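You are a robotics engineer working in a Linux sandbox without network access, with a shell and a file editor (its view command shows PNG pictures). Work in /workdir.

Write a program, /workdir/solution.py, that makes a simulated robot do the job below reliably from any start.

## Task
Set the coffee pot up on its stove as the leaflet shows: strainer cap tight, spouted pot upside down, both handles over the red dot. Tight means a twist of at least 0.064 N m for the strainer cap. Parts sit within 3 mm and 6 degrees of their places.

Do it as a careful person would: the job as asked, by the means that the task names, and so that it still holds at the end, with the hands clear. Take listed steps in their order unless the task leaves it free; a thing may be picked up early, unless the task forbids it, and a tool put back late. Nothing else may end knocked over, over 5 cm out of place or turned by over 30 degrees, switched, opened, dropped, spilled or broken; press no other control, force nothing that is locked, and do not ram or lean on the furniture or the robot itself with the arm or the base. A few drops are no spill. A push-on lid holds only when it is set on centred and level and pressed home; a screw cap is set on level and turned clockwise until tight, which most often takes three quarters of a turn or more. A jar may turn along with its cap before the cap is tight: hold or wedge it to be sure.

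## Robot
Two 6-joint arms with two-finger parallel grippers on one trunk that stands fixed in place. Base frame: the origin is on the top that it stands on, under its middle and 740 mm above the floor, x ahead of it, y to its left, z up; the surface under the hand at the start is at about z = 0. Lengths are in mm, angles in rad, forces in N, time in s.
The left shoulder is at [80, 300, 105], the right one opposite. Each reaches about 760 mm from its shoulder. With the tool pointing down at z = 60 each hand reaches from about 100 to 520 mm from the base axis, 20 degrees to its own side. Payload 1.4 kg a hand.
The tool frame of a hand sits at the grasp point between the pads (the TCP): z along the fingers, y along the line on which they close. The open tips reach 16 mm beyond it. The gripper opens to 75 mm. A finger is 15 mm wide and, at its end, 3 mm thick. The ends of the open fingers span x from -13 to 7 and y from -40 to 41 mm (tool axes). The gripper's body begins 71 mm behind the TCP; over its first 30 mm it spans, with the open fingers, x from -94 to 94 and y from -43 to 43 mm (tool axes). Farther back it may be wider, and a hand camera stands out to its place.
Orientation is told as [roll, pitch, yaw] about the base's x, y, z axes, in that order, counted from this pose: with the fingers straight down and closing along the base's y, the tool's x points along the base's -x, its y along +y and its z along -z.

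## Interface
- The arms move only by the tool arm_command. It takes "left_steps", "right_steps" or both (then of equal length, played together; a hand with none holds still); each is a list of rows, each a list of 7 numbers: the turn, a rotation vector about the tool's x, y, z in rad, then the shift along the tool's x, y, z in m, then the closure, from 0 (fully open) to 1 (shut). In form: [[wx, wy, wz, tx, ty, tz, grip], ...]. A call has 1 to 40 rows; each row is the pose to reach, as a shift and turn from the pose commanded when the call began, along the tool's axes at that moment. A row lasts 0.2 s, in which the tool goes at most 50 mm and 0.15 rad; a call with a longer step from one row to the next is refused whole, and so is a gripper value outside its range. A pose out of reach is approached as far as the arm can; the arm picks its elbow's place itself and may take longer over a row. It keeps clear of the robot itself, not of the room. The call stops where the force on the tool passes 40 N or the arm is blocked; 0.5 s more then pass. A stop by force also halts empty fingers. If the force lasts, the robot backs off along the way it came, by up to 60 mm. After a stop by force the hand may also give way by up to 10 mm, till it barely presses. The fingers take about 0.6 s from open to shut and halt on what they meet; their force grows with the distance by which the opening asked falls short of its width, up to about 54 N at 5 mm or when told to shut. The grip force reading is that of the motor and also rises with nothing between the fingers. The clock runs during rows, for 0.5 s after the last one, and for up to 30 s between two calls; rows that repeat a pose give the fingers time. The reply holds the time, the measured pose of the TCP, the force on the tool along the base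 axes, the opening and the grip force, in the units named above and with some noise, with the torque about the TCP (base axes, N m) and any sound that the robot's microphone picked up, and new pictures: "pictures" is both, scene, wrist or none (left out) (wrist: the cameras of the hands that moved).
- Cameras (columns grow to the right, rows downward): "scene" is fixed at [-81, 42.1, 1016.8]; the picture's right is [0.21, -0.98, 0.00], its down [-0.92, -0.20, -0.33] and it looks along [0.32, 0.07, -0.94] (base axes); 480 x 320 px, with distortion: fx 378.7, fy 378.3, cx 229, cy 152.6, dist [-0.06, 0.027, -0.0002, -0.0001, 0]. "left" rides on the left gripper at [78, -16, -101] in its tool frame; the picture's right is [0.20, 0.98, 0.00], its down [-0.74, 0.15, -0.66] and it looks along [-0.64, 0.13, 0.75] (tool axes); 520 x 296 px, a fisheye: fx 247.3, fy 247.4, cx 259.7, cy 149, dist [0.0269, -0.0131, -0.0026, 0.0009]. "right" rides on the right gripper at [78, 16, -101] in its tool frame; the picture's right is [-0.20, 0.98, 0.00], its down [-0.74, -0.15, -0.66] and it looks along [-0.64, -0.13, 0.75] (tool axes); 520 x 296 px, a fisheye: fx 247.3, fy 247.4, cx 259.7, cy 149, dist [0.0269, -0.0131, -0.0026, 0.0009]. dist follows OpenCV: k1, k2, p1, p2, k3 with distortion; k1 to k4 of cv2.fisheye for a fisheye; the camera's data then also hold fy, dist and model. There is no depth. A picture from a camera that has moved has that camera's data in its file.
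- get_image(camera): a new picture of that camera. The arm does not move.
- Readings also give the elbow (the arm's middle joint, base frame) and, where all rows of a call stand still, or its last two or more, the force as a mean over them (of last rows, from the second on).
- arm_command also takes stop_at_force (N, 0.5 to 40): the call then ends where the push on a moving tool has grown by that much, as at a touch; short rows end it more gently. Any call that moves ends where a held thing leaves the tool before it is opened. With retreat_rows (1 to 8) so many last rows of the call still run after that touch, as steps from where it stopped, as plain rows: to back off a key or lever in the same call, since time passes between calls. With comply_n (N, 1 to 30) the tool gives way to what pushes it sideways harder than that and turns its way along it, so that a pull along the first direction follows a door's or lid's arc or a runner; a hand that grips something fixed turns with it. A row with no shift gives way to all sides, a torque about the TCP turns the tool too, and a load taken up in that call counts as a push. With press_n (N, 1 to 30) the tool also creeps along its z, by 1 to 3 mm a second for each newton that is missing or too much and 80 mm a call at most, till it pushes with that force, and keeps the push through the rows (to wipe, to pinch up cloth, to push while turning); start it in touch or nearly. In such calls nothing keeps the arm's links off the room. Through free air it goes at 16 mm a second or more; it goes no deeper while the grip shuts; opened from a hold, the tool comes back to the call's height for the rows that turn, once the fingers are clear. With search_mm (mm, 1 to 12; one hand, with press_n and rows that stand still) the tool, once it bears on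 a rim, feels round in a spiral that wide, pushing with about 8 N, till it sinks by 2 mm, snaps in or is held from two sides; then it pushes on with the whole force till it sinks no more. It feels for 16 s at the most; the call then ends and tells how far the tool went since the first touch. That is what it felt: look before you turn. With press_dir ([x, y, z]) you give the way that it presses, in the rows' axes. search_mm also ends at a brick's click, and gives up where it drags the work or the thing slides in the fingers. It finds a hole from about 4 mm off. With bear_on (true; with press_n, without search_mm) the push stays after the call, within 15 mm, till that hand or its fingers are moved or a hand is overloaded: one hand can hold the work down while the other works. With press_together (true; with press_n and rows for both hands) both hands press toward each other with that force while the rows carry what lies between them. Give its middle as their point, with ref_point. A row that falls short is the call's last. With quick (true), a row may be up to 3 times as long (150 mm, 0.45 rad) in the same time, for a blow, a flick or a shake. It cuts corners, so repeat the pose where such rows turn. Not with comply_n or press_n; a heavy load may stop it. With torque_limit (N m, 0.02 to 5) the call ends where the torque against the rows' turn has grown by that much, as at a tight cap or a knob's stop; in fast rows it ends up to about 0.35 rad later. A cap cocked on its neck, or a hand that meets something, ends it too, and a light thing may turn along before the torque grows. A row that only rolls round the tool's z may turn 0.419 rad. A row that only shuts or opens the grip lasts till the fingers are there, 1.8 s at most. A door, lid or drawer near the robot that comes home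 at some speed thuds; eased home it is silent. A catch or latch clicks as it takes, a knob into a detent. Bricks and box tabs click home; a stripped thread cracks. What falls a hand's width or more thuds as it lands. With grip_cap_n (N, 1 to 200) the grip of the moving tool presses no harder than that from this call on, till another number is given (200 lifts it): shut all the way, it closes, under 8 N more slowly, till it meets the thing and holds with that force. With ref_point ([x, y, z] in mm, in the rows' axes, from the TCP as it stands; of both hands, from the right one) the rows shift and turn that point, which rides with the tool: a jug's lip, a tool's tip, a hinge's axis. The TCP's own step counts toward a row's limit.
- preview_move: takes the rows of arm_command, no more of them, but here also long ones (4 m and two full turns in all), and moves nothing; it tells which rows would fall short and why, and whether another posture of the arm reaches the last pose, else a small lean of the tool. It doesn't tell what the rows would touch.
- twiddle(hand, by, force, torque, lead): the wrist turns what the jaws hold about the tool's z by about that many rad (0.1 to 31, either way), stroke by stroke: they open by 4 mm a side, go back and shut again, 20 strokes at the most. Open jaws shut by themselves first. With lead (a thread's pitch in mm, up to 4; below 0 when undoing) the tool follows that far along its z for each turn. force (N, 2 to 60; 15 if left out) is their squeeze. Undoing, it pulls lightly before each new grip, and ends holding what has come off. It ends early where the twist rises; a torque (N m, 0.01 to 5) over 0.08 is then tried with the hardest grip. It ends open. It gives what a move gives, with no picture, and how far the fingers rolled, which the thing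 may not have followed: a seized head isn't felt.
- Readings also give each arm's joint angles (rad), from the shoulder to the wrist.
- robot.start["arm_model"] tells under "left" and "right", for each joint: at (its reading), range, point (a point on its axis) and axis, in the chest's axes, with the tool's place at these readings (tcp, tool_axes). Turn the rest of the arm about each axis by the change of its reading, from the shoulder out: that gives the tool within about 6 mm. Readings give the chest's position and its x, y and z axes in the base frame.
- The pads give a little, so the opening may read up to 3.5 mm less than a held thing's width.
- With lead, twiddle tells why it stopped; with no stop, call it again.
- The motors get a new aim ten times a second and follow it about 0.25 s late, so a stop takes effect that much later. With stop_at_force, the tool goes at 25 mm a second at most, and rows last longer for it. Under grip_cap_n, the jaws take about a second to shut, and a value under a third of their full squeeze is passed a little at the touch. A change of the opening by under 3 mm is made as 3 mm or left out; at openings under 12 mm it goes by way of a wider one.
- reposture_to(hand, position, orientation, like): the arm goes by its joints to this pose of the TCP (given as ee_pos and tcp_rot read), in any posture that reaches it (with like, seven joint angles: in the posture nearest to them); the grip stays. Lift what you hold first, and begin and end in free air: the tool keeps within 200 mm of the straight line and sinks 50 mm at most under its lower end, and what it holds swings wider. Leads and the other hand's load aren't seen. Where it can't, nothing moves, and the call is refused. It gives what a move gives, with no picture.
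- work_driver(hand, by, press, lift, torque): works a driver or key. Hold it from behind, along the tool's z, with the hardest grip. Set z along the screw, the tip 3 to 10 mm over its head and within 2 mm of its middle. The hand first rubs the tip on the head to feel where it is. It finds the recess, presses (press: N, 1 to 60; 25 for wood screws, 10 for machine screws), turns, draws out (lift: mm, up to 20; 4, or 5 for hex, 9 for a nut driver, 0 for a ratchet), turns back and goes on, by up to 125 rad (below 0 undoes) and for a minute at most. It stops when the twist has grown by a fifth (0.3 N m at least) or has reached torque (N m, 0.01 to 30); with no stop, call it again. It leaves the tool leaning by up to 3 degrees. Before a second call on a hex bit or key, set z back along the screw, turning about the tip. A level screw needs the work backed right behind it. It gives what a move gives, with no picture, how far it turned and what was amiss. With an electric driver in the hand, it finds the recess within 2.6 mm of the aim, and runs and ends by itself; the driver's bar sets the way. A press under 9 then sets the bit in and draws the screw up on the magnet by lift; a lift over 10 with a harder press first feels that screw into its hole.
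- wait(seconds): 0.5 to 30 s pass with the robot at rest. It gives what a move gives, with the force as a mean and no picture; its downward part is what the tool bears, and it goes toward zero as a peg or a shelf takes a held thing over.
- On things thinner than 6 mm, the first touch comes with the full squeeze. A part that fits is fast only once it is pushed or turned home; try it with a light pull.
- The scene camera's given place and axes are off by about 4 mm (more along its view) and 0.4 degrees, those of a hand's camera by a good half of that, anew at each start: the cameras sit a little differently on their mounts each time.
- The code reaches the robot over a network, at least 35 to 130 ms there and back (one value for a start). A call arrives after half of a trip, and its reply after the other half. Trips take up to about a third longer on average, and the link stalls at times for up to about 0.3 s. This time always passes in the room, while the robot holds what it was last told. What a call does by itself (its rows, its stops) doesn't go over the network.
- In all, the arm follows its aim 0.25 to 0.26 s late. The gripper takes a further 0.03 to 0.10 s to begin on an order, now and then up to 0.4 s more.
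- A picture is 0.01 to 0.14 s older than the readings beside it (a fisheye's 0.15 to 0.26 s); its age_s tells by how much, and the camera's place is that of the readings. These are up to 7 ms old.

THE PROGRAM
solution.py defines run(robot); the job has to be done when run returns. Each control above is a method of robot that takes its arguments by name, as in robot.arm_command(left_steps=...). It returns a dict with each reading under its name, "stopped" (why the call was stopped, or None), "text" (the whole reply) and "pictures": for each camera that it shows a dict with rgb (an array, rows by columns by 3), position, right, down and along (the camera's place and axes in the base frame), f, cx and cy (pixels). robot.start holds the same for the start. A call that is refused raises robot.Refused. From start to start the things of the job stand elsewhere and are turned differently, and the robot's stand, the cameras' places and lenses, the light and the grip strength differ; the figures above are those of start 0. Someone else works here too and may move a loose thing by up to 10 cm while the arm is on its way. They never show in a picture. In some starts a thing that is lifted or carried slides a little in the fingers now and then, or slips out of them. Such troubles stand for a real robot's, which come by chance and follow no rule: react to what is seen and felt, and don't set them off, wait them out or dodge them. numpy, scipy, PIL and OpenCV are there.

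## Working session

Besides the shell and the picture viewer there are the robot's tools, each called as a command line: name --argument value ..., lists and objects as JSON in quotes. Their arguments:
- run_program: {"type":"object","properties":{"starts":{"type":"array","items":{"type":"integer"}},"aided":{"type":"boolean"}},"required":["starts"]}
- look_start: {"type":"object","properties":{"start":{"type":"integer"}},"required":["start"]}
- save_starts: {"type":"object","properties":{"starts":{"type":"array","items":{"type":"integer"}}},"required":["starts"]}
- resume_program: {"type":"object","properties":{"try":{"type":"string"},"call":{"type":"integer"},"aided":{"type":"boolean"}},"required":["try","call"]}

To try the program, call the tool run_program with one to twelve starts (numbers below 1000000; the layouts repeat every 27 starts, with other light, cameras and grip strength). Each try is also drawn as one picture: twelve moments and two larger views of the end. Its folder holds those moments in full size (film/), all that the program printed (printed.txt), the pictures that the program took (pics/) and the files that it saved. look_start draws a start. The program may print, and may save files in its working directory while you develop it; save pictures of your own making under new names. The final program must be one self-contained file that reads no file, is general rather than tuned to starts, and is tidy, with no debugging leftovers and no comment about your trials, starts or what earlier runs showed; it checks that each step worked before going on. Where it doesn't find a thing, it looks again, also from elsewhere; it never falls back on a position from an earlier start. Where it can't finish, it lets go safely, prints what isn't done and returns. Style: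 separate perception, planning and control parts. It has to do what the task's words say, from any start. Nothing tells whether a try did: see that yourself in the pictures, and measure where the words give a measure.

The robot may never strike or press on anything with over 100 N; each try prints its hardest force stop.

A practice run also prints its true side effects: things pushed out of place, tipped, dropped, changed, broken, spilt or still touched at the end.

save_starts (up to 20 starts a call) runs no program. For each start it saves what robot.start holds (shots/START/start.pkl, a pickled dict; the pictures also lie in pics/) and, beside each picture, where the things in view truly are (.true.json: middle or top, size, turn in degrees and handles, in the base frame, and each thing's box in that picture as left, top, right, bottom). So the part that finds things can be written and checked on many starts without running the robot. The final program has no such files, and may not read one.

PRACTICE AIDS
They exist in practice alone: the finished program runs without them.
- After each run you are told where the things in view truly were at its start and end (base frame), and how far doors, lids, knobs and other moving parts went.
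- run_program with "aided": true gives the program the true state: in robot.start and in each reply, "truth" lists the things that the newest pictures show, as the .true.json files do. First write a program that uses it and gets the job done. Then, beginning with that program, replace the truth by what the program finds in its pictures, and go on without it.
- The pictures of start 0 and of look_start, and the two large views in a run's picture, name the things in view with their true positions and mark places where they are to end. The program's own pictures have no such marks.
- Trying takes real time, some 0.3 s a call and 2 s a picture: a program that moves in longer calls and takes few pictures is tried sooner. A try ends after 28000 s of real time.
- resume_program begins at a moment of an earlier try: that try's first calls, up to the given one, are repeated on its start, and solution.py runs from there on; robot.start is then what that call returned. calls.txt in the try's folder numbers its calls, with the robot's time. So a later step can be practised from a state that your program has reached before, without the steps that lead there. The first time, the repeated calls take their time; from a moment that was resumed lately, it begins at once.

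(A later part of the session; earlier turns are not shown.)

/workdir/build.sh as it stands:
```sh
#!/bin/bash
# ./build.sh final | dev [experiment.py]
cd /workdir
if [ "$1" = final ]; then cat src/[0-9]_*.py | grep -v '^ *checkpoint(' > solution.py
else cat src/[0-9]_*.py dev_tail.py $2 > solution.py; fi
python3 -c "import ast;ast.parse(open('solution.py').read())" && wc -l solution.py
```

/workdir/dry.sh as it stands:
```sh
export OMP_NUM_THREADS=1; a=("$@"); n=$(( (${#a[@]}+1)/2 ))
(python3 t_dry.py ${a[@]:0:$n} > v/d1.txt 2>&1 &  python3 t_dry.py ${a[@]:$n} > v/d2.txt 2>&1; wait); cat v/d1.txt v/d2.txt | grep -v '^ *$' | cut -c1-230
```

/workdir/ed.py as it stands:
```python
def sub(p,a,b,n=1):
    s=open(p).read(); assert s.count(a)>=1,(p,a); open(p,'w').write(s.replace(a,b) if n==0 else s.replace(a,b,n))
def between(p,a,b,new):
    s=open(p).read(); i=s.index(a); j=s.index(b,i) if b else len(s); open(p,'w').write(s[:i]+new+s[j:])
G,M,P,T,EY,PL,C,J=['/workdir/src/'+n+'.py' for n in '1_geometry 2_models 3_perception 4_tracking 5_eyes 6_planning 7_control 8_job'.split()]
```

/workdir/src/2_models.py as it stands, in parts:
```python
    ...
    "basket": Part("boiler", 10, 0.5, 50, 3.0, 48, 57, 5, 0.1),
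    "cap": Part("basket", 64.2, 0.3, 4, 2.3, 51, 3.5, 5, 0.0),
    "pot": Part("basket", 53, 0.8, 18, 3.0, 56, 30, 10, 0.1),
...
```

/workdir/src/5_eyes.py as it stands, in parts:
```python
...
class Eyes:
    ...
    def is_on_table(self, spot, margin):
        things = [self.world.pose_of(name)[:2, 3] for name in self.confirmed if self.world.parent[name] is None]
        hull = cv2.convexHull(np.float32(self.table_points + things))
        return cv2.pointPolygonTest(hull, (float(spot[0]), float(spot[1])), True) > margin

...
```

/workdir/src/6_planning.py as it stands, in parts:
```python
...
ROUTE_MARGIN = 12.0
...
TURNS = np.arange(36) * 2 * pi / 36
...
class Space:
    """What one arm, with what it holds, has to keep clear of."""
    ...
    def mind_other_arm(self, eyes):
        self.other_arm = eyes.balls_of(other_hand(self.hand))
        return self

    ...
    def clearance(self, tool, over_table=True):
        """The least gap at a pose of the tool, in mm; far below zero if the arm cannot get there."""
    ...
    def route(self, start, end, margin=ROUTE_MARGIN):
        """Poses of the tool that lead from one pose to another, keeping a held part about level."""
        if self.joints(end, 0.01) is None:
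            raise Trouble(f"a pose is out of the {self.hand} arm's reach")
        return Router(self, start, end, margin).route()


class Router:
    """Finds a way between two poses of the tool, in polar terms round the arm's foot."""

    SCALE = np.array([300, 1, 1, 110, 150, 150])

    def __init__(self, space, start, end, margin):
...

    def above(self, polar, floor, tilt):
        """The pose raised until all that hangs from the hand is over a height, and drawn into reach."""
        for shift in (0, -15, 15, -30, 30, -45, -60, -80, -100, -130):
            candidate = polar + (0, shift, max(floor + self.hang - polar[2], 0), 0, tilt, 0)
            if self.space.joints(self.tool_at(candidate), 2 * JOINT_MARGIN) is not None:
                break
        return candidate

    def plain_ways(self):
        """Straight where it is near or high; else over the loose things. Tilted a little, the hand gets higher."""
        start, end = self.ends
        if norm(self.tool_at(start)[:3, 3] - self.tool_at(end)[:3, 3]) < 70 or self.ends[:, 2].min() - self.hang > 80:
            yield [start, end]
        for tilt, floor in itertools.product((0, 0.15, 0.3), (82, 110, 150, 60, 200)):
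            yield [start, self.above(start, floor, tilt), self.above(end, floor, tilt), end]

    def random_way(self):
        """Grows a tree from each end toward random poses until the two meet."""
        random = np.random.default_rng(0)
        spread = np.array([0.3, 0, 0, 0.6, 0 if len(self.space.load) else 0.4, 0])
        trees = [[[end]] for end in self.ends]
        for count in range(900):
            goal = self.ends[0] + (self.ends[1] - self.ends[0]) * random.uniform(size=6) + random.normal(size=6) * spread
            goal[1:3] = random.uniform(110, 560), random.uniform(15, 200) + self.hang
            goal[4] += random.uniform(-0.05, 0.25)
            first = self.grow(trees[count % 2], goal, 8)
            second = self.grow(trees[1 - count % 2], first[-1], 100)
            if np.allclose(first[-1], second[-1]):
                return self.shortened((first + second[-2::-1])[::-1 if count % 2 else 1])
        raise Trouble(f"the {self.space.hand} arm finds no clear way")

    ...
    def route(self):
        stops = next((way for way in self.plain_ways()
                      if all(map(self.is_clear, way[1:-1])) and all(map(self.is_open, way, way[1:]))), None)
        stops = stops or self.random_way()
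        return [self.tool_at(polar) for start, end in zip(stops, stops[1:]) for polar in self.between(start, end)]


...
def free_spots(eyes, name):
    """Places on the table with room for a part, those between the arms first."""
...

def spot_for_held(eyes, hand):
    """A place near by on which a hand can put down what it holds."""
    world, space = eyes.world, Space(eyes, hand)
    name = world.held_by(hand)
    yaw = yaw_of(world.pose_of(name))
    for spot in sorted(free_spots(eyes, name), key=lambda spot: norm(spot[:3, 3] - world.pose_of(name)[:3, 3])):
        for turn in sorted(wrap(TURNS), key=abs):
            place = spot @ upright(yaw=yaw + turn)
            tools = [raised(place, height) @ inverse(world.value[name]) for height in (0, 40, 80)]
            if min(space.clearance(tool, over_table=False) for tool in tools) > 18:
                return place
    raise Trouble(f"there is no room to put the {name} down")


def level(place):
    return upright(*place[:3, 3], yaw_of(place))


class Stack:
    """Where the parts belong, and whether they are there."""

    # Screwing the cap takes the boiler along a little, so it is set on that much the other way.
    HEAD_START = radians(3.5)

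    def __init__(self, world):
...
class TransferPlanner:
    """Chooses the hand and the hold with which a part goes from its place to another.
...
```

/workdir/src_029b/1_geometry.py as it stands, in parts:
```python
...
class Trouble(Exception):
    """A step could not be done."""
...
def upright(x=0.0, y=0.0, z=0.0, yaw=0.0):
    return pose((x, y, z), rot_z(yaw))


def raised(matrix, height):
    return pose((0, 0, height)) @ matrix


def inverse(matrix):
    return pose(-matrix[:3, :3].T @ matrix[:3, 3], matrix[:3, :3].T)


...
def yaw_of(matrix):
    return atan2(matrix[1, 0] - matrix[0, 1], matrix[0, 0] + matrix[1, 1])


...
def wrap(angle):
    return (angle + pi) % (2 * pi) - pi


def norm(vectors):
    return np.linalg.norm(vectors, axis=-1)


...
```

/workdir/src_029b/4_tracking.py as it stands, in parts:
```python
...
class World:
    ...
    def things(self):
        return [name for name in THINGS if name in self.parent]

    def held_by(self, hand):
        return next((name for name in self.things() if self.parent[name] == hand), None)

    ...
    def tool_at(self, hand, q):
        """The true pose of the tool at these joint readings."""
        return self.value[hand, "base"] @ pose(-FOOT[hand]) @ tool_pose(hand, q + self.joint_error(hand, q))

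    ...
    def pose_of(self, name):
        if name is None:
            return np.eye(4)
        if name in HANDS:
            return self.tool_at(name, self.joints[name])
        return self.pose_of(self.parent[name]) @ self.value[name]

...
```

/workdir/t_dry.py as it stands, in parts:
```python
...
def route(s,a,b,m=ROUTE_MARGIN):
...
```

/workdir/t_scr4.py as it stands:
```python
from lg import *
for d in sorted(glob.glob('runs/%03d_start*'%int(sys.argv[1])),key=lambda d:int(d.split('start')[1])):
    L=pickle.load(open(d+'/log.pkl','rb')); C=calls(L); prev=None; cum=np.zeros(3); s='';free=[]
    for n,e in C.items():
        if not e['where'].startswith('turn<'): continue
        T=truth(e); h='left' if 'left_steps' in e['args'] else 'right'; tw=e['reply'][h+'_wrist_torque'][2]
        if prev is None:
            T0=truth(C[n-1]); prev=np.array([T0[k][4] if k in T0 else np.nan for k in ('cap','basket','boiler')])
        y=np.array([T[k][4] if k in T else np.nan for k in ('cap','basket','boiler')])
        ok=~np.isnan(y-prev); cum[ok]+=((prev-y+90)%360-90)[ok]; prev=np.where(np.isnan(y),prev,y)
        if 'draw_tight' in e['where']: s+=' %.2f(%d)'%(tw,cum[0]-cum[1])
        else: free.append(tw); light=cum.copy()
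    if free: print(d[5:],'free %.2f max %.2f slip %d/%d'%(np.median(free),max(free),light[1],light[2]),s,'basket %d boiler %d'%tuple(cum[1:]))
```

```bash
cd /workdir && cat > /tmp/p4.py <<'E'
from ed import *
between(PL,'    def above(self, polar, floor','    def random_way','''    def above(self, polar, floor, tilt):
        """The pose raised until all that hangs from the hand is over a height, tilted, and drawn into reach."""
        candidates = [polar + (0, shift, max(floor + self.hang - polar[2], 30 * tilt), 0, tilt, 0)
                      for shift in (0, -15, 15, -30, 30, -45, 50, -60, -80, -100, -130)]
        return next(filter(self.is_clear, candidates), None)

    def plain_ways(self):
        """Straight where it is near or high; else over the loose things. Tilted a little, the hand gets higher."""
        start, end = self.ends
        if norm(self.tool_at(start)[:3, 3] - self.tool_at(end)[:3, 3]) < 70 or self.ends[:, 2].min() - self.hang > 80:
            yield [start, end]
        for tilt, floor in itertools.product((0, 0.15, 0.3, 0.45), (82, 110, 150, 60, 200)):
            first, last = self.above(start, floor, tilt), self.above(end, floor, tilt)
            if first is not None and last is not None:
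                yield [start, first, last, end]
                for share in (0.3, 0.7):
                    middle = self.above(first + share * (last - first) + (0, 30, 0, 0, 0, 0), floor, 0.15)
                    if middle is not None:
                        yield [start, first, middle, last, end]

''')
sub(PL,'''        stops = next((way for way in self.plain_ways()
                      if all(map(self.is_clear, way[1:-1])) and all(map(self.is_open, way, way[1:]))), None)
        stops = stops or self.random_way()
''','''        stops = next((way for way in self.plain_ways() if all(map(self.is_open, way, way[1:]))), None)
        stops = stops or self.random_way()
''')
sub(PL,'goal[4] += random.uniform(-0.05, 0.25)','goal[4] += random.uniform(-0.05, 0.45)')
between(PL,'def spot_for_held','def level(','''def spot_for_held(eyes, hand):
    """A roomy place near by to which a hand can take what it holds or, failing that, the one under it."""
    world, space = eyes.world, Space(eyes, hand).mind_other_arm(eyes)
    name = world.held_by(hand)
    here = world.pose_of(name)

    def tools(place):
        return [raised(place, height) @ inverse(world.value[name]) for height in (TransferPlanner.LIFT, 0, 60)]

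    def room(place):
        return min(space.clearance(tool, over_table=False) for tool in tools(place))

    for spot in sorted(free_spots(eyes, name), key=lambda spot: norm(spot[:3, 3] - here[:3, 3]))[:8]:
        places = (spot @ upright(yaw=yaw_of(here) + turn) for turn in sorted(wrap(TURNS), key=abs))
        place = next((place for place in places if room(place) > 18), None)
        if place is not None and space.has_route(world.pose_of(hand), tools(place)[0]):
            return place
    below = upright(*here[:2, 3], 0, yaw_of(here))
    if room(below) < -2 or not eyes.is_on_table(below[:3, 3], -30):
        raise Trouble(f"there is no room to put the {name} down")
    return below


''')
sub(PL,'''        return Router(self, start, end, margin).route()
''','''        return Router(self, start, end, margin).route()

    def has_route(self, start, end):
        try:
            return bool(self.route(start, end, ROUTE_MARGIN / 2))
        except Trouble:
            return False
''')
sub(M,'51, 3.5, 5, 0.0)','51, 3.5, 5, 0.1)')
E
python3 /tmp/p4.py; time ./dry.sh $(seq 100 126) | sed 's/(noview . ...)/-/g' | cut -c1-200
```

```text
100 st(211,  46) 14s  bur:l0.38/34 boi:l0.12/34 bas:l0.25/31 {0.8s} cap:l0.12/32 {1.3s} [screw l l0.25 17] pot:l-0.30/25 {1.0s} 
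    route left m20 [ -1.04 293.49 209.    -2.15  -0.3 ] c17 (solid 13/28 at [211.  47. 149.] ball 28: 17) -> [ -1.03 225.02 233.42   0.     0.4 ] c47 (solid 21/28 at [ 60. 300.  55.] ball 2: 47)
101 st(145,  70) 10s  bur:l0.38/34 boi:l0.12/34 bas:l0.38/30 {0.7s} cap:l0.38/30 [screw l l0.25 16] pot:l0.38/30 {1.5s}
102 st(181,   7) 9s  bur:r0.38/34 boi:l0.12/32 bas:l0.38/30 {1.2s} cap:l0.25/32 {0.9s} [screw l l0.25 15] pot:r0.52/25
103 st(367, 227) 17s  bur:l0.38/34 boi:l0.12/26 bas:l0.38/27 {0.8s} cap:l0.25/31 [screw l l0.38 14] pot:r0.00/28 pot:l0.52/26
104 st(122,-119) 17s  bur:l0.38/34 boi:l0.25/30 bas:l0.38/28 cap:l0.38/30 [screw r l0.12 13] pot:r0.38/23 - - -
105 st(172,  92) 11s  bur:l0.38/34 boi:l0.12/34 bas:l0.25/31 cap:l0.12/33 [screw l l0.25 17] pot:r0.12/33 pot:l0.25/31
106 st(275,  -2) 9s  bur:l0.38/34 boi:l0.12/31 {1.2s} bas:l0.38/30 cap:l0.25/32 [screw l l0.38 14] pot:l0.52/27
107 st(178, -13) 8s  bur:r0.38/34 boi:l0.12/34 bas:r0.38/30 cap:l0.25/32 [screw l l0.25 14] pot:r0.25/29
108 st(225,  -1) 10s  bur:r0.38/32 boi:r0.12/32 bas:r0.38/27 cap:r0.25/29 {0.9s} [screw r l0.25 13] pot:l0.38/28
109 st(136, -63) 9s  - - bur:r0.38/34 boi:r0.52/28 bas:r0.38/30 cap:l0.25/31 [screw r l0.25 16] pot:r0.38/30
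110 st(295,-420) 9s  bur:r0.38/34 boi:r0.12/34 bas:r0.38/30 {1.3s} cap:r0.25/32 {1.6s} [screw r l0.25 16] pot:r0.52/28
111 st(197,  33) 10s  bur:l0.38/34 boi:l0.12/33 bas:l0.38/30 {1.5s} cap:l0.25/32 [screw l l0.25 14] pot:r0.38/26
112 st(182,  53) 8s  bur:l0.38/34 boi:l0.12/30 bas:l0.25/29 cap:l0.25/32 [screw l l0.25 16] pot:l0.38/30
113 st(305, 168) 14s  bur:l0.38/34 boi:l0.12/32 bas:l0.38/30 {4.1s} cap:r0.38/28 cap:l0.25/32 [screw l l0.38 15] pot:l0.52/25
114 st(355,-102) 7s  bur:r0.38/31 boi:r0.25/32 bas:r0.38/30 cap:r0.25/32 [screw r l0.25 14] pot:r0.38/28
115 st(218,   8) 10s  bur:l0.38/34 boi:l0.12/32 bas:l0.38/30 cap:l0.25/32 {1.2s} [screw l l0.38 15] pot:r0.38/29 pot:l0.38/28
116 st(197,-174) 9s  bur:l0.38/34 boi:l0.38/30 bas:l0.52/26 cap:l0.52/28 [screw r l0.12 16] pot:r0.12/30 pot:r0.25/29 - - -
117 st(352,  53) 8s  bur:l0.38/29 boi:l0.12/33 bas:l0.38/30 cap:l0.25/32 [screw l l0.38 15] pot:l0.38/29
118 st(198,  31) 9s  - - bur:l0.38/34 boi:l0.12/34 bas:l0.38/30 {1.0s} cap:l0.12/26 [screw l l0.25 15] pot:r0.38/30
119 st(194,  -9) 10s  bur:l0.38/34 boi:l0.12/33 bas:l0.38/30 {1.3s} cap:l0.25/32 [screw l l0.25 16] pot:r0.38/26
120 st(213,  98) 11s  bur:l0.38/34 boi:l0.25/27 boi:l0.25/29 bas:l0.38/30 {0.8s} cap:l0.25/32 {1.5s} [screw l l0.25 15] pot:l0.38/28
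121 st(152,  67) 18s  - - bur:r0.38/34 boi:l0.12/33 bas:l0.38/30 cap:l-0.15/20 [screw l l0.25 15] pot:r0.25/32 pot:l0.38/27
122 st(278, 187) 10s  {1.1s} {1.6s} bur:l0.38/34 boi:l0.12/32 bas:l0.38/30 cap:l0.25/32 [screw l l0.25 16] pot:l0.12/32 pot:l0.25/30
123 st(285, -78) 10s  bur:r0.38/34 boi:l0.25/28 bas:r0.38/30 cap:l0.38/30 [screw r l0.25 16] pot:r0.25/32 pot:l0.38/28
124 st(227,  31) 9s  bur:l0.38/34 boi:l0.25/32 bas:l0.38/30 cap:l0.25/31 [screw l l0.38 14] pot:r0.12/30 pot:l0.38/30
125 st(239, 179) 11s  bur:l0.52/29 boi:l0.25/32 boi:l0.12/32 bas:l0.38/28 cap:l0.25/31 {1.9s} [screw l l0.38 13] pot:l0.38/29
126 st(200,  13) 11s  {1.0s} bur:l0.38/34 boi:l0.12/34 bas:l0.38/30 cap:l0.12/32 {1.4s} [screw l l0.25 17] pot:r0.38/29
real	2m35.440s
user	4m46.922s
sys	0m0.191s
```

```bash
cd /workdir && ./build.sh dev && cp -r src src_031 && cat sm.py | head -30
```

```text
2455 solution.py
# summary of runs: python3 sm.py first [last]
import sys,glob,re,os
a=int(sys.argv[1]); b=int(sys.argv[2]) if len(sys.argv)>2 else 9999
for d in sorted(glob.glob('/workdir/runs/*_start*'),key=lambda d:int(d.split('/')[-1].split('_')[0])):
    n=int(d.split('/')[-1].split('_')[0])
    if not a<=n<=b: continue
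    t=open(d+('/log.txt' if os.path.exists(d+'/log.txt') else '/printed.txt')).read().splitlines()
    print('==',d.split('/')[-1],'layout',int(d.split('start')[-1])%27,t[-1] if t else '')
    last=None;k=0
    for l in t:
        if re.search('TROUBLE|STOP/SOUND|REFUSED|Traceback|Error|Not done|may not|FINAL',l):
            key=re.sub(r'#\d+','',l)
            if key!=last and (k<10 or 'FINAL' in l): print('   ',l[:190]); k+=1
            last=key
    print('    ',' '.join(l.replace('checkpoint ','').replace(' held','').replace(' lean ',':').replace(' merit ','/') for l in t if ' held ' in l and 'checkpoint' in l))
```

run_program --starts '[8,15,16,17,18,19,20,21,22,23,24,25]' --aided true

```text
start 8: the program ran to its end; ended at 583 s after 229 calls; force stops 0; side effects: none; picture: runs/031_start8/film.png
truly, at the start (base frame, mm): spirit stove middle [226.0, 20.0, 34.0], turned 89.0 degrees; brass burner middle [138.0, 192.0, 12.0], turned -25.0 degrees; water boiler middle [361.0, -37.0, 30.0], turned 59.0 degrees; coffee basket middle [37.0, -115.0, 34.0], turned -170.0 degrees; spouted pot middle [244.0, 251.0, 30.0], turned -114.0 degrees; strainer cap middle [76.0, 99.0, 6.0], turned -5.0 degrees
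truly, at the end (base frame, mm): spirit stove middle [226.0, 20.0, 34.0], turned 89.0 degrees; brass burner middle [225.0, -2.0, 28.0], turned -164.0 degrees; water boiler middle [227.0, 28.0, 86.0], turned 87.0 degrees; coffee basket middle [226.0, -1.0, 100.0], turned 125.0 degrees; spouted pot middle [226.0, 14.0, 149.0], turned 89.0 degrees
END [] 0 troubles

start 15: the program ran to its end; ended at 591 s after 235 calls; force stops 0; side effects: none; picture: runs/031_start15/film.png
truly, at the start (base frame, mm): spirit stove middle [240.0, 9.0, 34.0], turned 2.0 degrees; brass burner middle [294.0, -153.0, 12.0], turned 13.0 degrees; water boiler middle [251.0, 296.0, 30.0], turned 124.0 degrees; coffee basket middle [466.0, 351.0, 34.0], turned -77.0 degrees; spouted pot middle [386.0, -31.0, 30.0], turned 109.0 degrees; strainer cap middle [383.0, 176.0, 6.0], turned 106.0 degrees; leaflet middle [591.0, 26.0, 133.0], turned -79.0 degrees
truly, at the end (base frame, mm): spirit stove middle [240.0, 9.0, 34.0], turned 2.0 degrees; brass burner middle [218.0, 8.0, 28.0], turned 105.0 degrees; water boiler middle [248.0, 8.0, 86.0], turned 2.0 degrees; coffee basket middle [218.0, 7.0, 100.0], turned -157.0 degrees; spouted pot middle [233.0, 7.0, 149.0], turned 2.0 degrees
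END [] 0 troubles

start 16: the program ran to its end; ended at 621 s after 231 calls; force stops 0; side effects: none; picture: runs/031_start16/film.png
truly, at the start (base frame, mm): spirit stove middle [193.0, -153.0, 34.0], turned 102.0 degrees; brass burner middle [408.0, 234.0, 12.0], turned -114.0 degrees; water boiler middle [213.0, 198.0, 30.0], turned -136.0 degrees; coffee basket middle [434.0, 442.0, 34.0], turned 8.0 degrees; spouted pot middle [332.0, -21.0, 30.0], turned -114.0 degrees; strainer cap middle [418.0, 127.0, 6.0], turned 141.0 degrees; leaflet middle [632.0, 165.0, 133.0], turned -78.0 degrees
truly, at the end (base frame, mm): spirit stove middle [225.0, -106.0, 34.0], turned 102.0 degrees; brass burner middle [229.0, -127.0, 28.0], turned 169.0 degrees; water boiler middle [223.0, -99.0, 86.0], turned 103.0 degrees; spouted pot middle [226.0, -113.0, 149.0], turned 102.0 degrees
END [] 0 troubles

start 17: the program ran to its end; ended at 576 s after 230 calls; force stops 0; side effects: none; picture: runs/031_start17/film.png
truly, at the start (base frame, mm): spirit stove middle [331.0, 57.0, 34.0], turned 171.0 degrees; brass burner middle [119.0, -188.0, 12.0], turned 104.0 degrees; water boiler middle [235.0, 203.0, 30.0], turned 127.0 degrees; coffee basket middle [259.0, 380.0, 34.0], turned -43.0 degrees; spouted pot middle [247.0, -133.0, 30.0], turned 51.0 degrees; strainer cap middle [175.0, 48.0, 6.0], turned -121.0 degrees; leaflet middle [587.0, 61.0, 133.0], turned -97.0 degrees
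truly, at the end (base frame, mm): spirit stove middle [331.0, 57.0, 34.0], turned 170.0 degrees; brass burner middle [352.0, 54.0, 28.0], turned -126.0 degrees; water boiler middle [322.0, 59.0, 86.0], turned 169.0 degrees; coffee basket middle [350.0, 53.0, 100.0], turned -102.0 degrees; spouted pot middle [336.0, 55.0, 149.0], turned 171.0 degrees
END [] 1 troubles

start 18: the program ran to its end; ended at 642 s after 251 calls; force stops 0; side effects: none; picture: runs/031_start18/film.png
truly, at the start (base frame, mm): spirit stove middle [206.0, 52.0, 34.0], turned 69.0 degrees; brass burner middle [293.0, -137.0, 12.0], turned -128.0 degrees; water boiler middle [256.0, 430.0, 30.0], turned -142.0 degrees; coffee basket middle [419.0, 414.0, 34.0], turned 107.0 degrees; spouted pot middle [367.0, -292.0, 30.0], turned 3.0 degrees; strainer cap middle [129.0, 200.0, 6.0], turned 108.0 degrees; leaflet middle [624.0, 87.0, 133.0], turned -106.0 degrees
truly, at the end (base frame, mm): spirit stove middle [206.0, 52.0, 34.0], turned 68.0 degrees; brass burner middle [198.0, 32.0, 28.0], turned -51.0 degrees; water boiler middle [209.0, 59.0, 86.0], turned 68.0 degrees; spouted pot middle [203.0, 44.0, 149.0], turned 68.0 degrees; strainer cap middle [198.0, 31.0, 130.0], turned 96.0 degrees
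END [] 0 troubles

start 19: the program ran to its end; ended at 598 s after 243 calls; force stops 1, the hardest at 40 N; side effects: none; picture: runs/031_start19/film.png
truly, at the start (base frame, mm): spirit stove middle [180.0, 6.0, 34.0], turned 132.0 degrees; brass burner middle [357.0, -44.0, 12.0], turned -1.0 degrees; water boiler middle [353.0, 99.0, 30.0], turned 19.0 degrees; coffee basket middle [358.0, 337.0, 34.0], turned 75.0 degrees; spouted pot middle [293.0, -202.0, 30.0], turned -39.0 degrees; strainer cap middle [219.0, 181.0, 6.0], turned -58.0 degrees; leaflet middle [574.0, 17.0, 133.0], turned -81.0 degrees
truly, at the end (base frame, mm): spirit stove middle [180.0, 6.0, 34.0], turned 132.0 degrees; brass burner middle [195.0, -10.0, 28.0], turned 31.0 degrees; water boiler middle [174.0, 14.0, 86.0], turned 131.0 degrees; coffee basket middle [193.0, -8.0, 100.0], turned 5.0 degrees; spouted pot middle [183.0, 3.0, 149.0], turned 131.0 degrees; strainer cap middle [193.0, -8.0, 130.0], turned -161.0 degrees
END [] 2 troubles

start 20: the program ran to its end; ended at 526 s after 216 calls; force stops 0; side effects: none; picture: runs/031_start20/film.png
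truly, at the start (base frame, mm): spirit stove middle [193.0, 91.0, 34.0], turned -160.0 degrees; brass burner middle [316.0, -103.0, 12.0], turned 171.0 degrees; water boiler middle [220.0, 241.0, 30.0], turned -42.0 degrees; coffee basket middle [344.0, 112.0, 34.0], turned 43.0 degrees; spouted pot middle [177.0, -90.0, 30.0], turned 71.0 degrees; strainer cap middle [400.0, 321.0, 6.0], turned 112.0 degrees; leaflet middle [572.0, -31.0, 133.0], turned -77.0 degrees
truly, at the end (base frame, mm): spirit stove middle [193.0, 91.0, 34.0], turned -161.0 degrees; brass burner middle [213.0, 99.0, 28.0], turned -109.0 degrees; water boiler middle [185.0, 91.0, 86.0], turned -163.0 degrees; coffee basket middle [213.0, 100.0, 100.0], turned -41.0 degrees; spouted pot middle [199.0, 95.0, 149.0], turned -160.0 degrees
END [] 0 troubles

start 21: the program ran to its end; ended at 593 s after 222 calls; force stops 0; side effects: none; picture: runs/031_start21/film.png
truly, at the start (base frame, mm): spirit stove middle [174.0, 70.0, 34.0], turned 7.0 degrees; brass burner middle [308.0, 139.0, 12.0], turned 14.0 degrees; water boiler middle [420.0, 357.0, 30.0], turned -6.0 degrees; coffee basket middle [307.0, 222.0, 34.0], turned -133.0 degrees; spouted pot middle [365.0, -109.0, 30.0], turned 96.0 degrees; strainer cap middle [155.0, 299.0, 6.0], turned 63.0 degrees; leaflet middle [580.0, 65.0, 133.0], turned -98.0 degrees
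truly, at the end (base frame, mm): spirit stove middle [153.0, 10.0, 34.0], turned 5.0 degrees; brass burner middle [131.0, 8.0, 28.0], turned 39.0 degrees; water boiler middle [160.0, 10.0, 86.0], turned 3.0 degrees; coffee basket middle [130.0, 9.0, 100.0], turned 135.0 degrees; spouted pot middle [144.0, 10.0, 149.0], turned 5.0 degrees; strainer cap middle [130.0, 9.0, 130.0], turned 35.0 degrees
END [] 0 troubles

start 22: the program ran to its end; ended at 622 s after 239 calls; force stops 0; side effects: none; picture: runs/031_start22/film.png
truly, at the start (base frame, mm): spirit stove middle [283.0, 166.0, 34.0], turned -79.0 degrees; brass burner middle [356.0, 358.0, 12.0], turned 90.0 degrees; water boiler middle [407.0, 488.0, 30.0], turned -42.0 degrees; coffee basket middle [576.0, 269.0, 34.0], turned 84.0 degrees; spouted pot middle [166.0, 41.0, 30.0], turned 96.0 degrees; strainer cap middle [444.0, 205.0, 6.0], turned 29.0 degrees; leaflet middle [546.0, -90.0, 133.0], turned -140.0 degrees
truly, at the end (base frame, mm): spirit stove middle [283.0, 166.0, 34.0], turned -79.0 degrees; brass burner middle [278.0, 187.0, 28.0], turned 11.0 degrees; water boiler middle [283.0, 159.0, 86.0], turned -81.0 degrees; coffee basket middle [278.0, 189.0, 100.0], turned 26.0 degrees; spouted pot middle [281.0, 174.0, 149.0], turned -80.0 degrees
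END [] 1 troubles

start 23: the program ran to its end; ended at 620 s after 241 calls; force stops 0; side effects: none; picture: runs/031_start23/film.png
truly, at the start (base frame, mm): spirit stove middle [265.0, -71.0, 34.0], turned 160.0 degrees; brass burner middle [393.0, -172.0, 12.0], turned 92.0 degrees; water boiler middle [261.0, 246.0, 30.0], turned 58.0 degrees; coffee basket middle [152.0, 78.0, 34.0], turned 176.0 degrees; spouted pot middle [206.0, -217.0, 30.0], turned 15.0 degrees; strainer cap middle [288.0, 395.0, 6.0], turned -48.0 degrees; leaflet middle [529.0, 119.0, 133.0], turned -97.0 degrees
truly, at the end (base frame, mm): spirit stove middle [265.0, -71.0, 34.0], turned 160.0 degrees; brass burner middle [286.0, -78.0, 28.0], turned 38.0 degrees; water boiler middle [257.0, -68.0, 86.0], turned 160.0 degrees; coffee basket middle [285.0, -79.0, 100.0], turned 116.0 degrees; spouted pot middle [271.0, -73.0, 149.0], turned 159.0 degrees; leaflet middle [529.0, 119.0, 133.0], turned -97.0 degrees
END [] 0 troubles

start 24: the program ran to its end; ended at 578 s after 225 calls; force stops 0; side effects: none; picture: runs/031_start24/film.png
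truly, at the start (base frame, mm): spirit stove middle [248.0, 26.0, 34.0], turned -15.0 degrees; brass burner middle [408.0, -47.0, 12.0], turned 136.0 degrees; water boiler middle [320.0, 370.0, 30.0], turned 83.0 degrees; coffee basket middle [306.0, 169.0, 34.0], turned -101.0 degrees; spouted pot middle [175.0, -185.0, 30.0], turned 31.0 degrees; strainer cap middle [447.0, 203.0, 6.0], turned 93.0 degrees; leaflet middle [580.0, -69.0, 133.0], turned -89.0 degrees
truly, at the end (base frame, mm): spirit stove middle [249.0, 26.0, 34.0], turned -15.0 degrees; brass burner middle [228.0, 32.0, 28.0], turned 110.0 degrees; water boiler middle [256.0, 24.0, 86.0], turned -15.0 degrees; coffee basket middle [227.0, 32.0, 100.0], turned -166.0 degrees; spouted pot middle [240.0, 28.0, 149.0], turned -15.0 degrees
END [] 0 troubles

start 25: the program ran to its end; ended at 589 s after 236 calls; force stops 0; side effects: none; picture: runs/031_start25/film.png
truly, at the start (base frame, mm): spirit stove middle [218.0, 178.0, 34.0], turned -176.0 degrees; brass burner middle [77.0, 84.0, 12.0], turned -173.0 degrees; water boiler middle [382.0, 74.0, 30.0], turned -37.0 degrees; coffee basket middle [326.0, 417.0, 34.0], turned 11.0 degrees; spouted pot middle [325.0, -93.0, 30.0], turned 113.0 degrees; strainer cap middle [300.0, 552.0, 6.0], turned -79.0 degrees; leaflet middle [571.0, 21.0, 133.0], turned -87.0 degrees
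truly, at the end (base frame, mm): spirit stove middle [218.0, 178.0, 34.0], turned -177.0 degrees; brass burner middle [240.0, 178.0, 28.0], turned 117.0 degrees; water boiler middle [209.0, 177.0, 86.0], turned -177.0 degrees; coffee basket middle [239.0, 179.0, 100.0], turned -53.0 degrees; spouted pot middle [224.0, 178.0, 149.0], turned -176.0 degrees
END [] 1 troubles
```

```bash
cd /workdir; python3 sm.py 31 | cut -c1-170; python3 t_scr4.py 31 | cut -c1-200; python3 t_slide.py 31
```

```text
== 031_start23 layout 23 END []
    FINAL bur 0.9/16/y-0/t0 boi 0.1/56/y0/t0 bas 0.7/66/y-0/t0 cap 0.7/124/y0/t0 pot 0.7/119/y-1/t0 calls 240
     #25 burner right:0.38/34 #45 boiler left:0.25/30 #65 basket right:0.38/30 #84 cap left:0.38/30 #210 pot right:0.25/32 #225 pot left:0.38/28
== 031_start18 layout 18 END []
    FINAL bur 0.1/16/y-0/t0 boi 0.9/56/y0/t0 bas 1.1/66/y-0/t0 cap 1.1/124/y0/t0 pot 1.6/119/y0/t0 calls 250
     #35 burner left:0.38/34 #54 boiler left:0.12/33 #74 basket left:0.38/30 #93 cap left:0.12/29 #110 cap right:0.25/32 #236 pot right:0.38/30
== 031_start22 layout 22 END []
    #212 STOP/SOUND stopped in row 6 (left hand): the held thing left the tool; the commanded pose is now the measured one [] hover<put_on<bring
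    #212 TROUBLE ('the left arm was stopped: stopped in row 6 (left hand): the held thing left the tool; the commanded pose is now the measured one',) play<follow<_follow
    FINAL bur 0.9/16/y0/t0 boi 1.6/56/y-2/t0 bas 2.1/66/y0/t0 cap 2.1/124/y0/t0 pot 1.2/119/y-1/t0 calls 238
     #26 burner left:0.38/34 #47 boiler left:0.25/32 #66 basket left:0.38/30 #86 cap left:0.25/32 #194 pot left:0.12/31 #211 pot left:0.25/30 #225 pot left:0.25/35
== 031_start20 layout 20 END []
    FINAL bur 1.1/16/y0/t0 boi 1.8/56/y-2/t0 bas 2.0/66/y0/t0 cap 2.0/124/y-0/t0 pot 2.1/119/y1/t0 calls 215
     #24 burner right:0.38/34 #47 boiler left:0.00/24 #71 basket left:0.25/31 #91 cap left:0.12/33 #200 pot left:0.25/29
== 031_start16 layout 16 END []
    FINAL bur 0.5/16/y0/t0 boi 1.2/56/y1/t0 bas 1.1/66/y0/t0 cap 1.1/124/y-0/t0 pot 0.5/119/y0/t0 calls 230
     #26 burner left:0.38/34 #44 boiler left:0.25/31 #60 basket left:0.52/28 #85 cap left:0.38/30 #202 pot left:0.12/32 #218 pot right:0.25/30
== 031_start15 layout 15 END []
    FINAL bur 0.6/16/y0/t0 boi 1.4/56/y0/t0 bas 1.4/66/y-0/t0 cap 1.4/124/y0/t0 pot 1.8/119/y0/t0 calls 234
     #25 burner right:0.38/34 #47 boiler left:0.12/32 #65 basket left:0.38/30 #84 cap left:0.25/32 #208 pot right:0.25/31 #222 pot left:0.38/29
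== 031_start17 layout 17 END []
    #22 TROUBLE ('the left arm was stopped: out of reach',) play<follow<_follow<go<reach_for<bring
    FINAL bur 0.8/16/y0/t0 boi 0.7/56/y-1/t0 bas 2.2/66/y0/t0 cap 2.2/124/y0/t0 pot 1.9/119/y1/t0 calls 229
     #31 burner left:0.52/31 #59 boiler left:0.12/33 #75 basket left:0.38/30 #96 cap left:0.25/32 #218 pot left:0.52/28
== 031_start24 layout 24 END []
    FINAL bur 0.5/16/y0/t0 boi 1.2/56/y0/t0 bas 1.3/66/y-0/t0 cap 1.3/124/y0/t0 pot 2.2/119/y0/t0 calls 224
     #25 burner left:0.38/34 #46 boiler left:0.25/32 #63 basket left:0.38/30 #83 cap left:0.25/31 #198 pot right:0.00/30 #212 pot left:0.38/30
== 031_start25 layout 25 END []
    #22 TROUBLE ('the burner has been moved',) check<reach_for<bring<place<work<run
    FINAL bur 1.2/16/y-0/t0 boi 0.8/56/y0/t0 bas 0.5/66/y0/t0 cap 0.5/124/y0/t0 pot 1.0/119/y1/t0 calls 235
     #34 burner right:0.38/35 #56 boiler left:0.00/26 #72 basket left:0.38/29 #91 cap left:0.25/31 #221 pot left:0.38/29
== 031_start19 layout 19 END []
    #58 STOP/SOUND stopped in row 2 (left hand): the force on the tool passed its limit at 40 N (the readings are from after the stop); the commanded pose is now the meas
    #58 TROUBLE ('the left arm was stopped: stopped in row 2 (left hand): the force on the tool passed its limit at 40 N (the readings are from after the stop); the comma
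    #81 TROUBLE ('the basket has slid in the fingers',) lift<bring<place<work<run<run
    FINAL bur 0.6/16/y-0/t0 boi 1.5/56/y-1/t0 bas 2.4/66/y-0/t0 cap 2.4/124/y0/t0 pot 2.8/119/y-1/t0 calls 242
     #24 burner right:0.38/34 #44 boiler left:0.12/33 #87 basket left:0.38/40 #105 cap left:0.25/32 #227 pot right:0.25/28
== 031_start21 layout 21 END []
    FINAL bur 0.6/16/y0/t0 boi 1.6/56/y-2/t0 bas 1.8/66/y0/t0 cap 1.8/124/y0/t0 pot 2.1/119/y0/t0 calls 221
     #36 burner right:0.38/34 #56 boiler left:0.12/34 #70 basket left:0.25/31 #88 cap left:-0.30/21 #209 pot right:0.25/27
== 031_start8 layout 8 END []
    FINAL bur 0.8/16/y0/t0 boi 0.5/56/y-2/t0 bas 0.6/66/y0/t0 cap 0.6/124/y-0/t0 pot 1.0/119/y0/t0 calls 228
     #26 burner right:0.52/28 #49 boiler right:0.12/34 #68 basket right:0.52/28 #91 cap right:0.12/31 #215 pot left:0.38/29
031_start8 free 0.05 max 0.10 slip 2/2  0.11(707) 0.10(712) 0.11(716) 0.19(720) 0.21(720) 0.20(720) 0.19(720) basket 16 boiler 9
031_start15 free 0.06 max 0.12 slip 2/2  0.09(705) 0.12(709) 0.13(714) 0.17(718) 0.21(720) 0.25(720) 0.16(719) basket 13 boiler 6
031_start16 free 0.06 max 0.10 slip 2/1  0.06(707) 0.09(711) 0.12(715) 0.10(719) 0.16(719) 0.20(719) 0.18(719) basket 16 boiler 7
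031_start17 free 0.06 max 0.11 slip 2/2  0.12(709) 0.14(713) 0.15(718) 0.21(721) 0.20(720) 0.26(720) 0.22(721) basket 15 boiler 12
031_start18 free 0.06 max 0.10 slip 2/3  0.13(708) 0.14(712) 0.10(717) 0.17(720) 0.21(720) 0.19(720) 0.22(721) basket 15 boiler 8
031_start19 free 0.06 max 0.09 slip 2/2  0.11(705) 0.09(710) 0.10(714) 0.09(719) 0.21(720) 0.18(720) 0.24(720) basket 15 boiler 4
031_start20 free 0.06 max 0.10 slip 1/2  0.08(708) 0.06(713) 0.13(717) 0.16(721) 0.18(721) 0.21(721) 0.19(720) basket 16 boiler 7
031_start21 free 0.06 max 0.13 slip 3/3  0.08(706) 0.08(710) 0.13(715) 0.14(718) 0.19(721) 0.21(720) 0.22(721) basket 14 boiler 7
031_start22 free 0.06 max 0.10 slip 1/2  0.09(707) 0.08(712) 0.10(717) 0.18(720) 0.21(720) 0.24(720) 0.23(720) basket 15 boiler 6
031_start23 free 0.05 max 0.11 slip 2/1  0.08(706) 0.12(711) 0.09(715) 0.12(720) 0.22(720) 0.23(719) 0.19(720) basket 15 boiler 9
031_start24 free 0.05 max 0.09 slip 2/2  0.08(707) 0.11(711) 0.13(715) 0.14(719) 0.18(720) 0.23(720) 0.23(719) basket 15 boiler 7
031_start25 free 0.06 max 0.09 slip 1/1  0.09(706) 0.13(710) 0.14(714) 0.08(719) 0.20(720) 0.24(720) 0.22(720) basket 13 boiler 3
031_start15 7 #66 basket hover -5 t0 @10s
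031_start16 7 
031_start17 6 
031_start18 7 #237 pot hover -5 t1 @9s
031_start19 7 #58 OUT(grip) z0; #88 basket hover -5 t0 @11s
031_start20 5 
031_start21 6 #89 cap hover -7 t0 @9s
031_start22 7 #211 pot lift -12 t0 @3s; #212 OUT(hover) z0
031_start23 7 #86 cap hover -9 t1 @13s; #226 pot hover -8 t0 @10s
031_start24 7 
031_start25 6 
031_start8 6 
```

```bash
cd /workdir && ls && wc -l src/*.py
```

```text
ba.py
ba0.py
ba5.pkl
build.sh
cstat.py
dev_tail.py
dry.sh
dv.py
e1.py
e2.py
e3.py
e4.py
e5.py
e6.py
e7.py
e8.py
ed.py
fing.py
fitkin.py
keep.pkl
kin.py
lg.py
lib.py
pics
pl.sh
plot.py
runs
shots
sm.py
solution.py
src
src_021
src_026
src_027
src_029
src_029b
src_031
start0
survey_head.py
t_21.py
t_a.py
t_arm.py
t_b.py
t_det.py
t_dry.py
t_err.py
t_foot.py
t_foot2.py
t_foot3.py
t_k.py
t_keep.py
t_keep2.py
t_keep3.py
t_keep4.py
t_keep5.py
t_lag.py
t_lat.py
t_mast.py
t_mount.py
t_o8.py
t_plan.py
t_scr.py
t_scr2.py
t_scr3.py
t_scr4.py
t_sl.py
t_slide.py
t_slip.py
t_trk.py
t_v.py
t_way.py
t_wick.py
v
vis.py
zoom.py
   176 src/1_geometry.py
   253 src/2_models.py
   145 src/3_perception.py
   318 src/4_tracking.py
   223 src/5_eyes.py
   464 src/6_planning.py
   235 src/7_control.py
   541 src/8_job.py
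  2355 total
```

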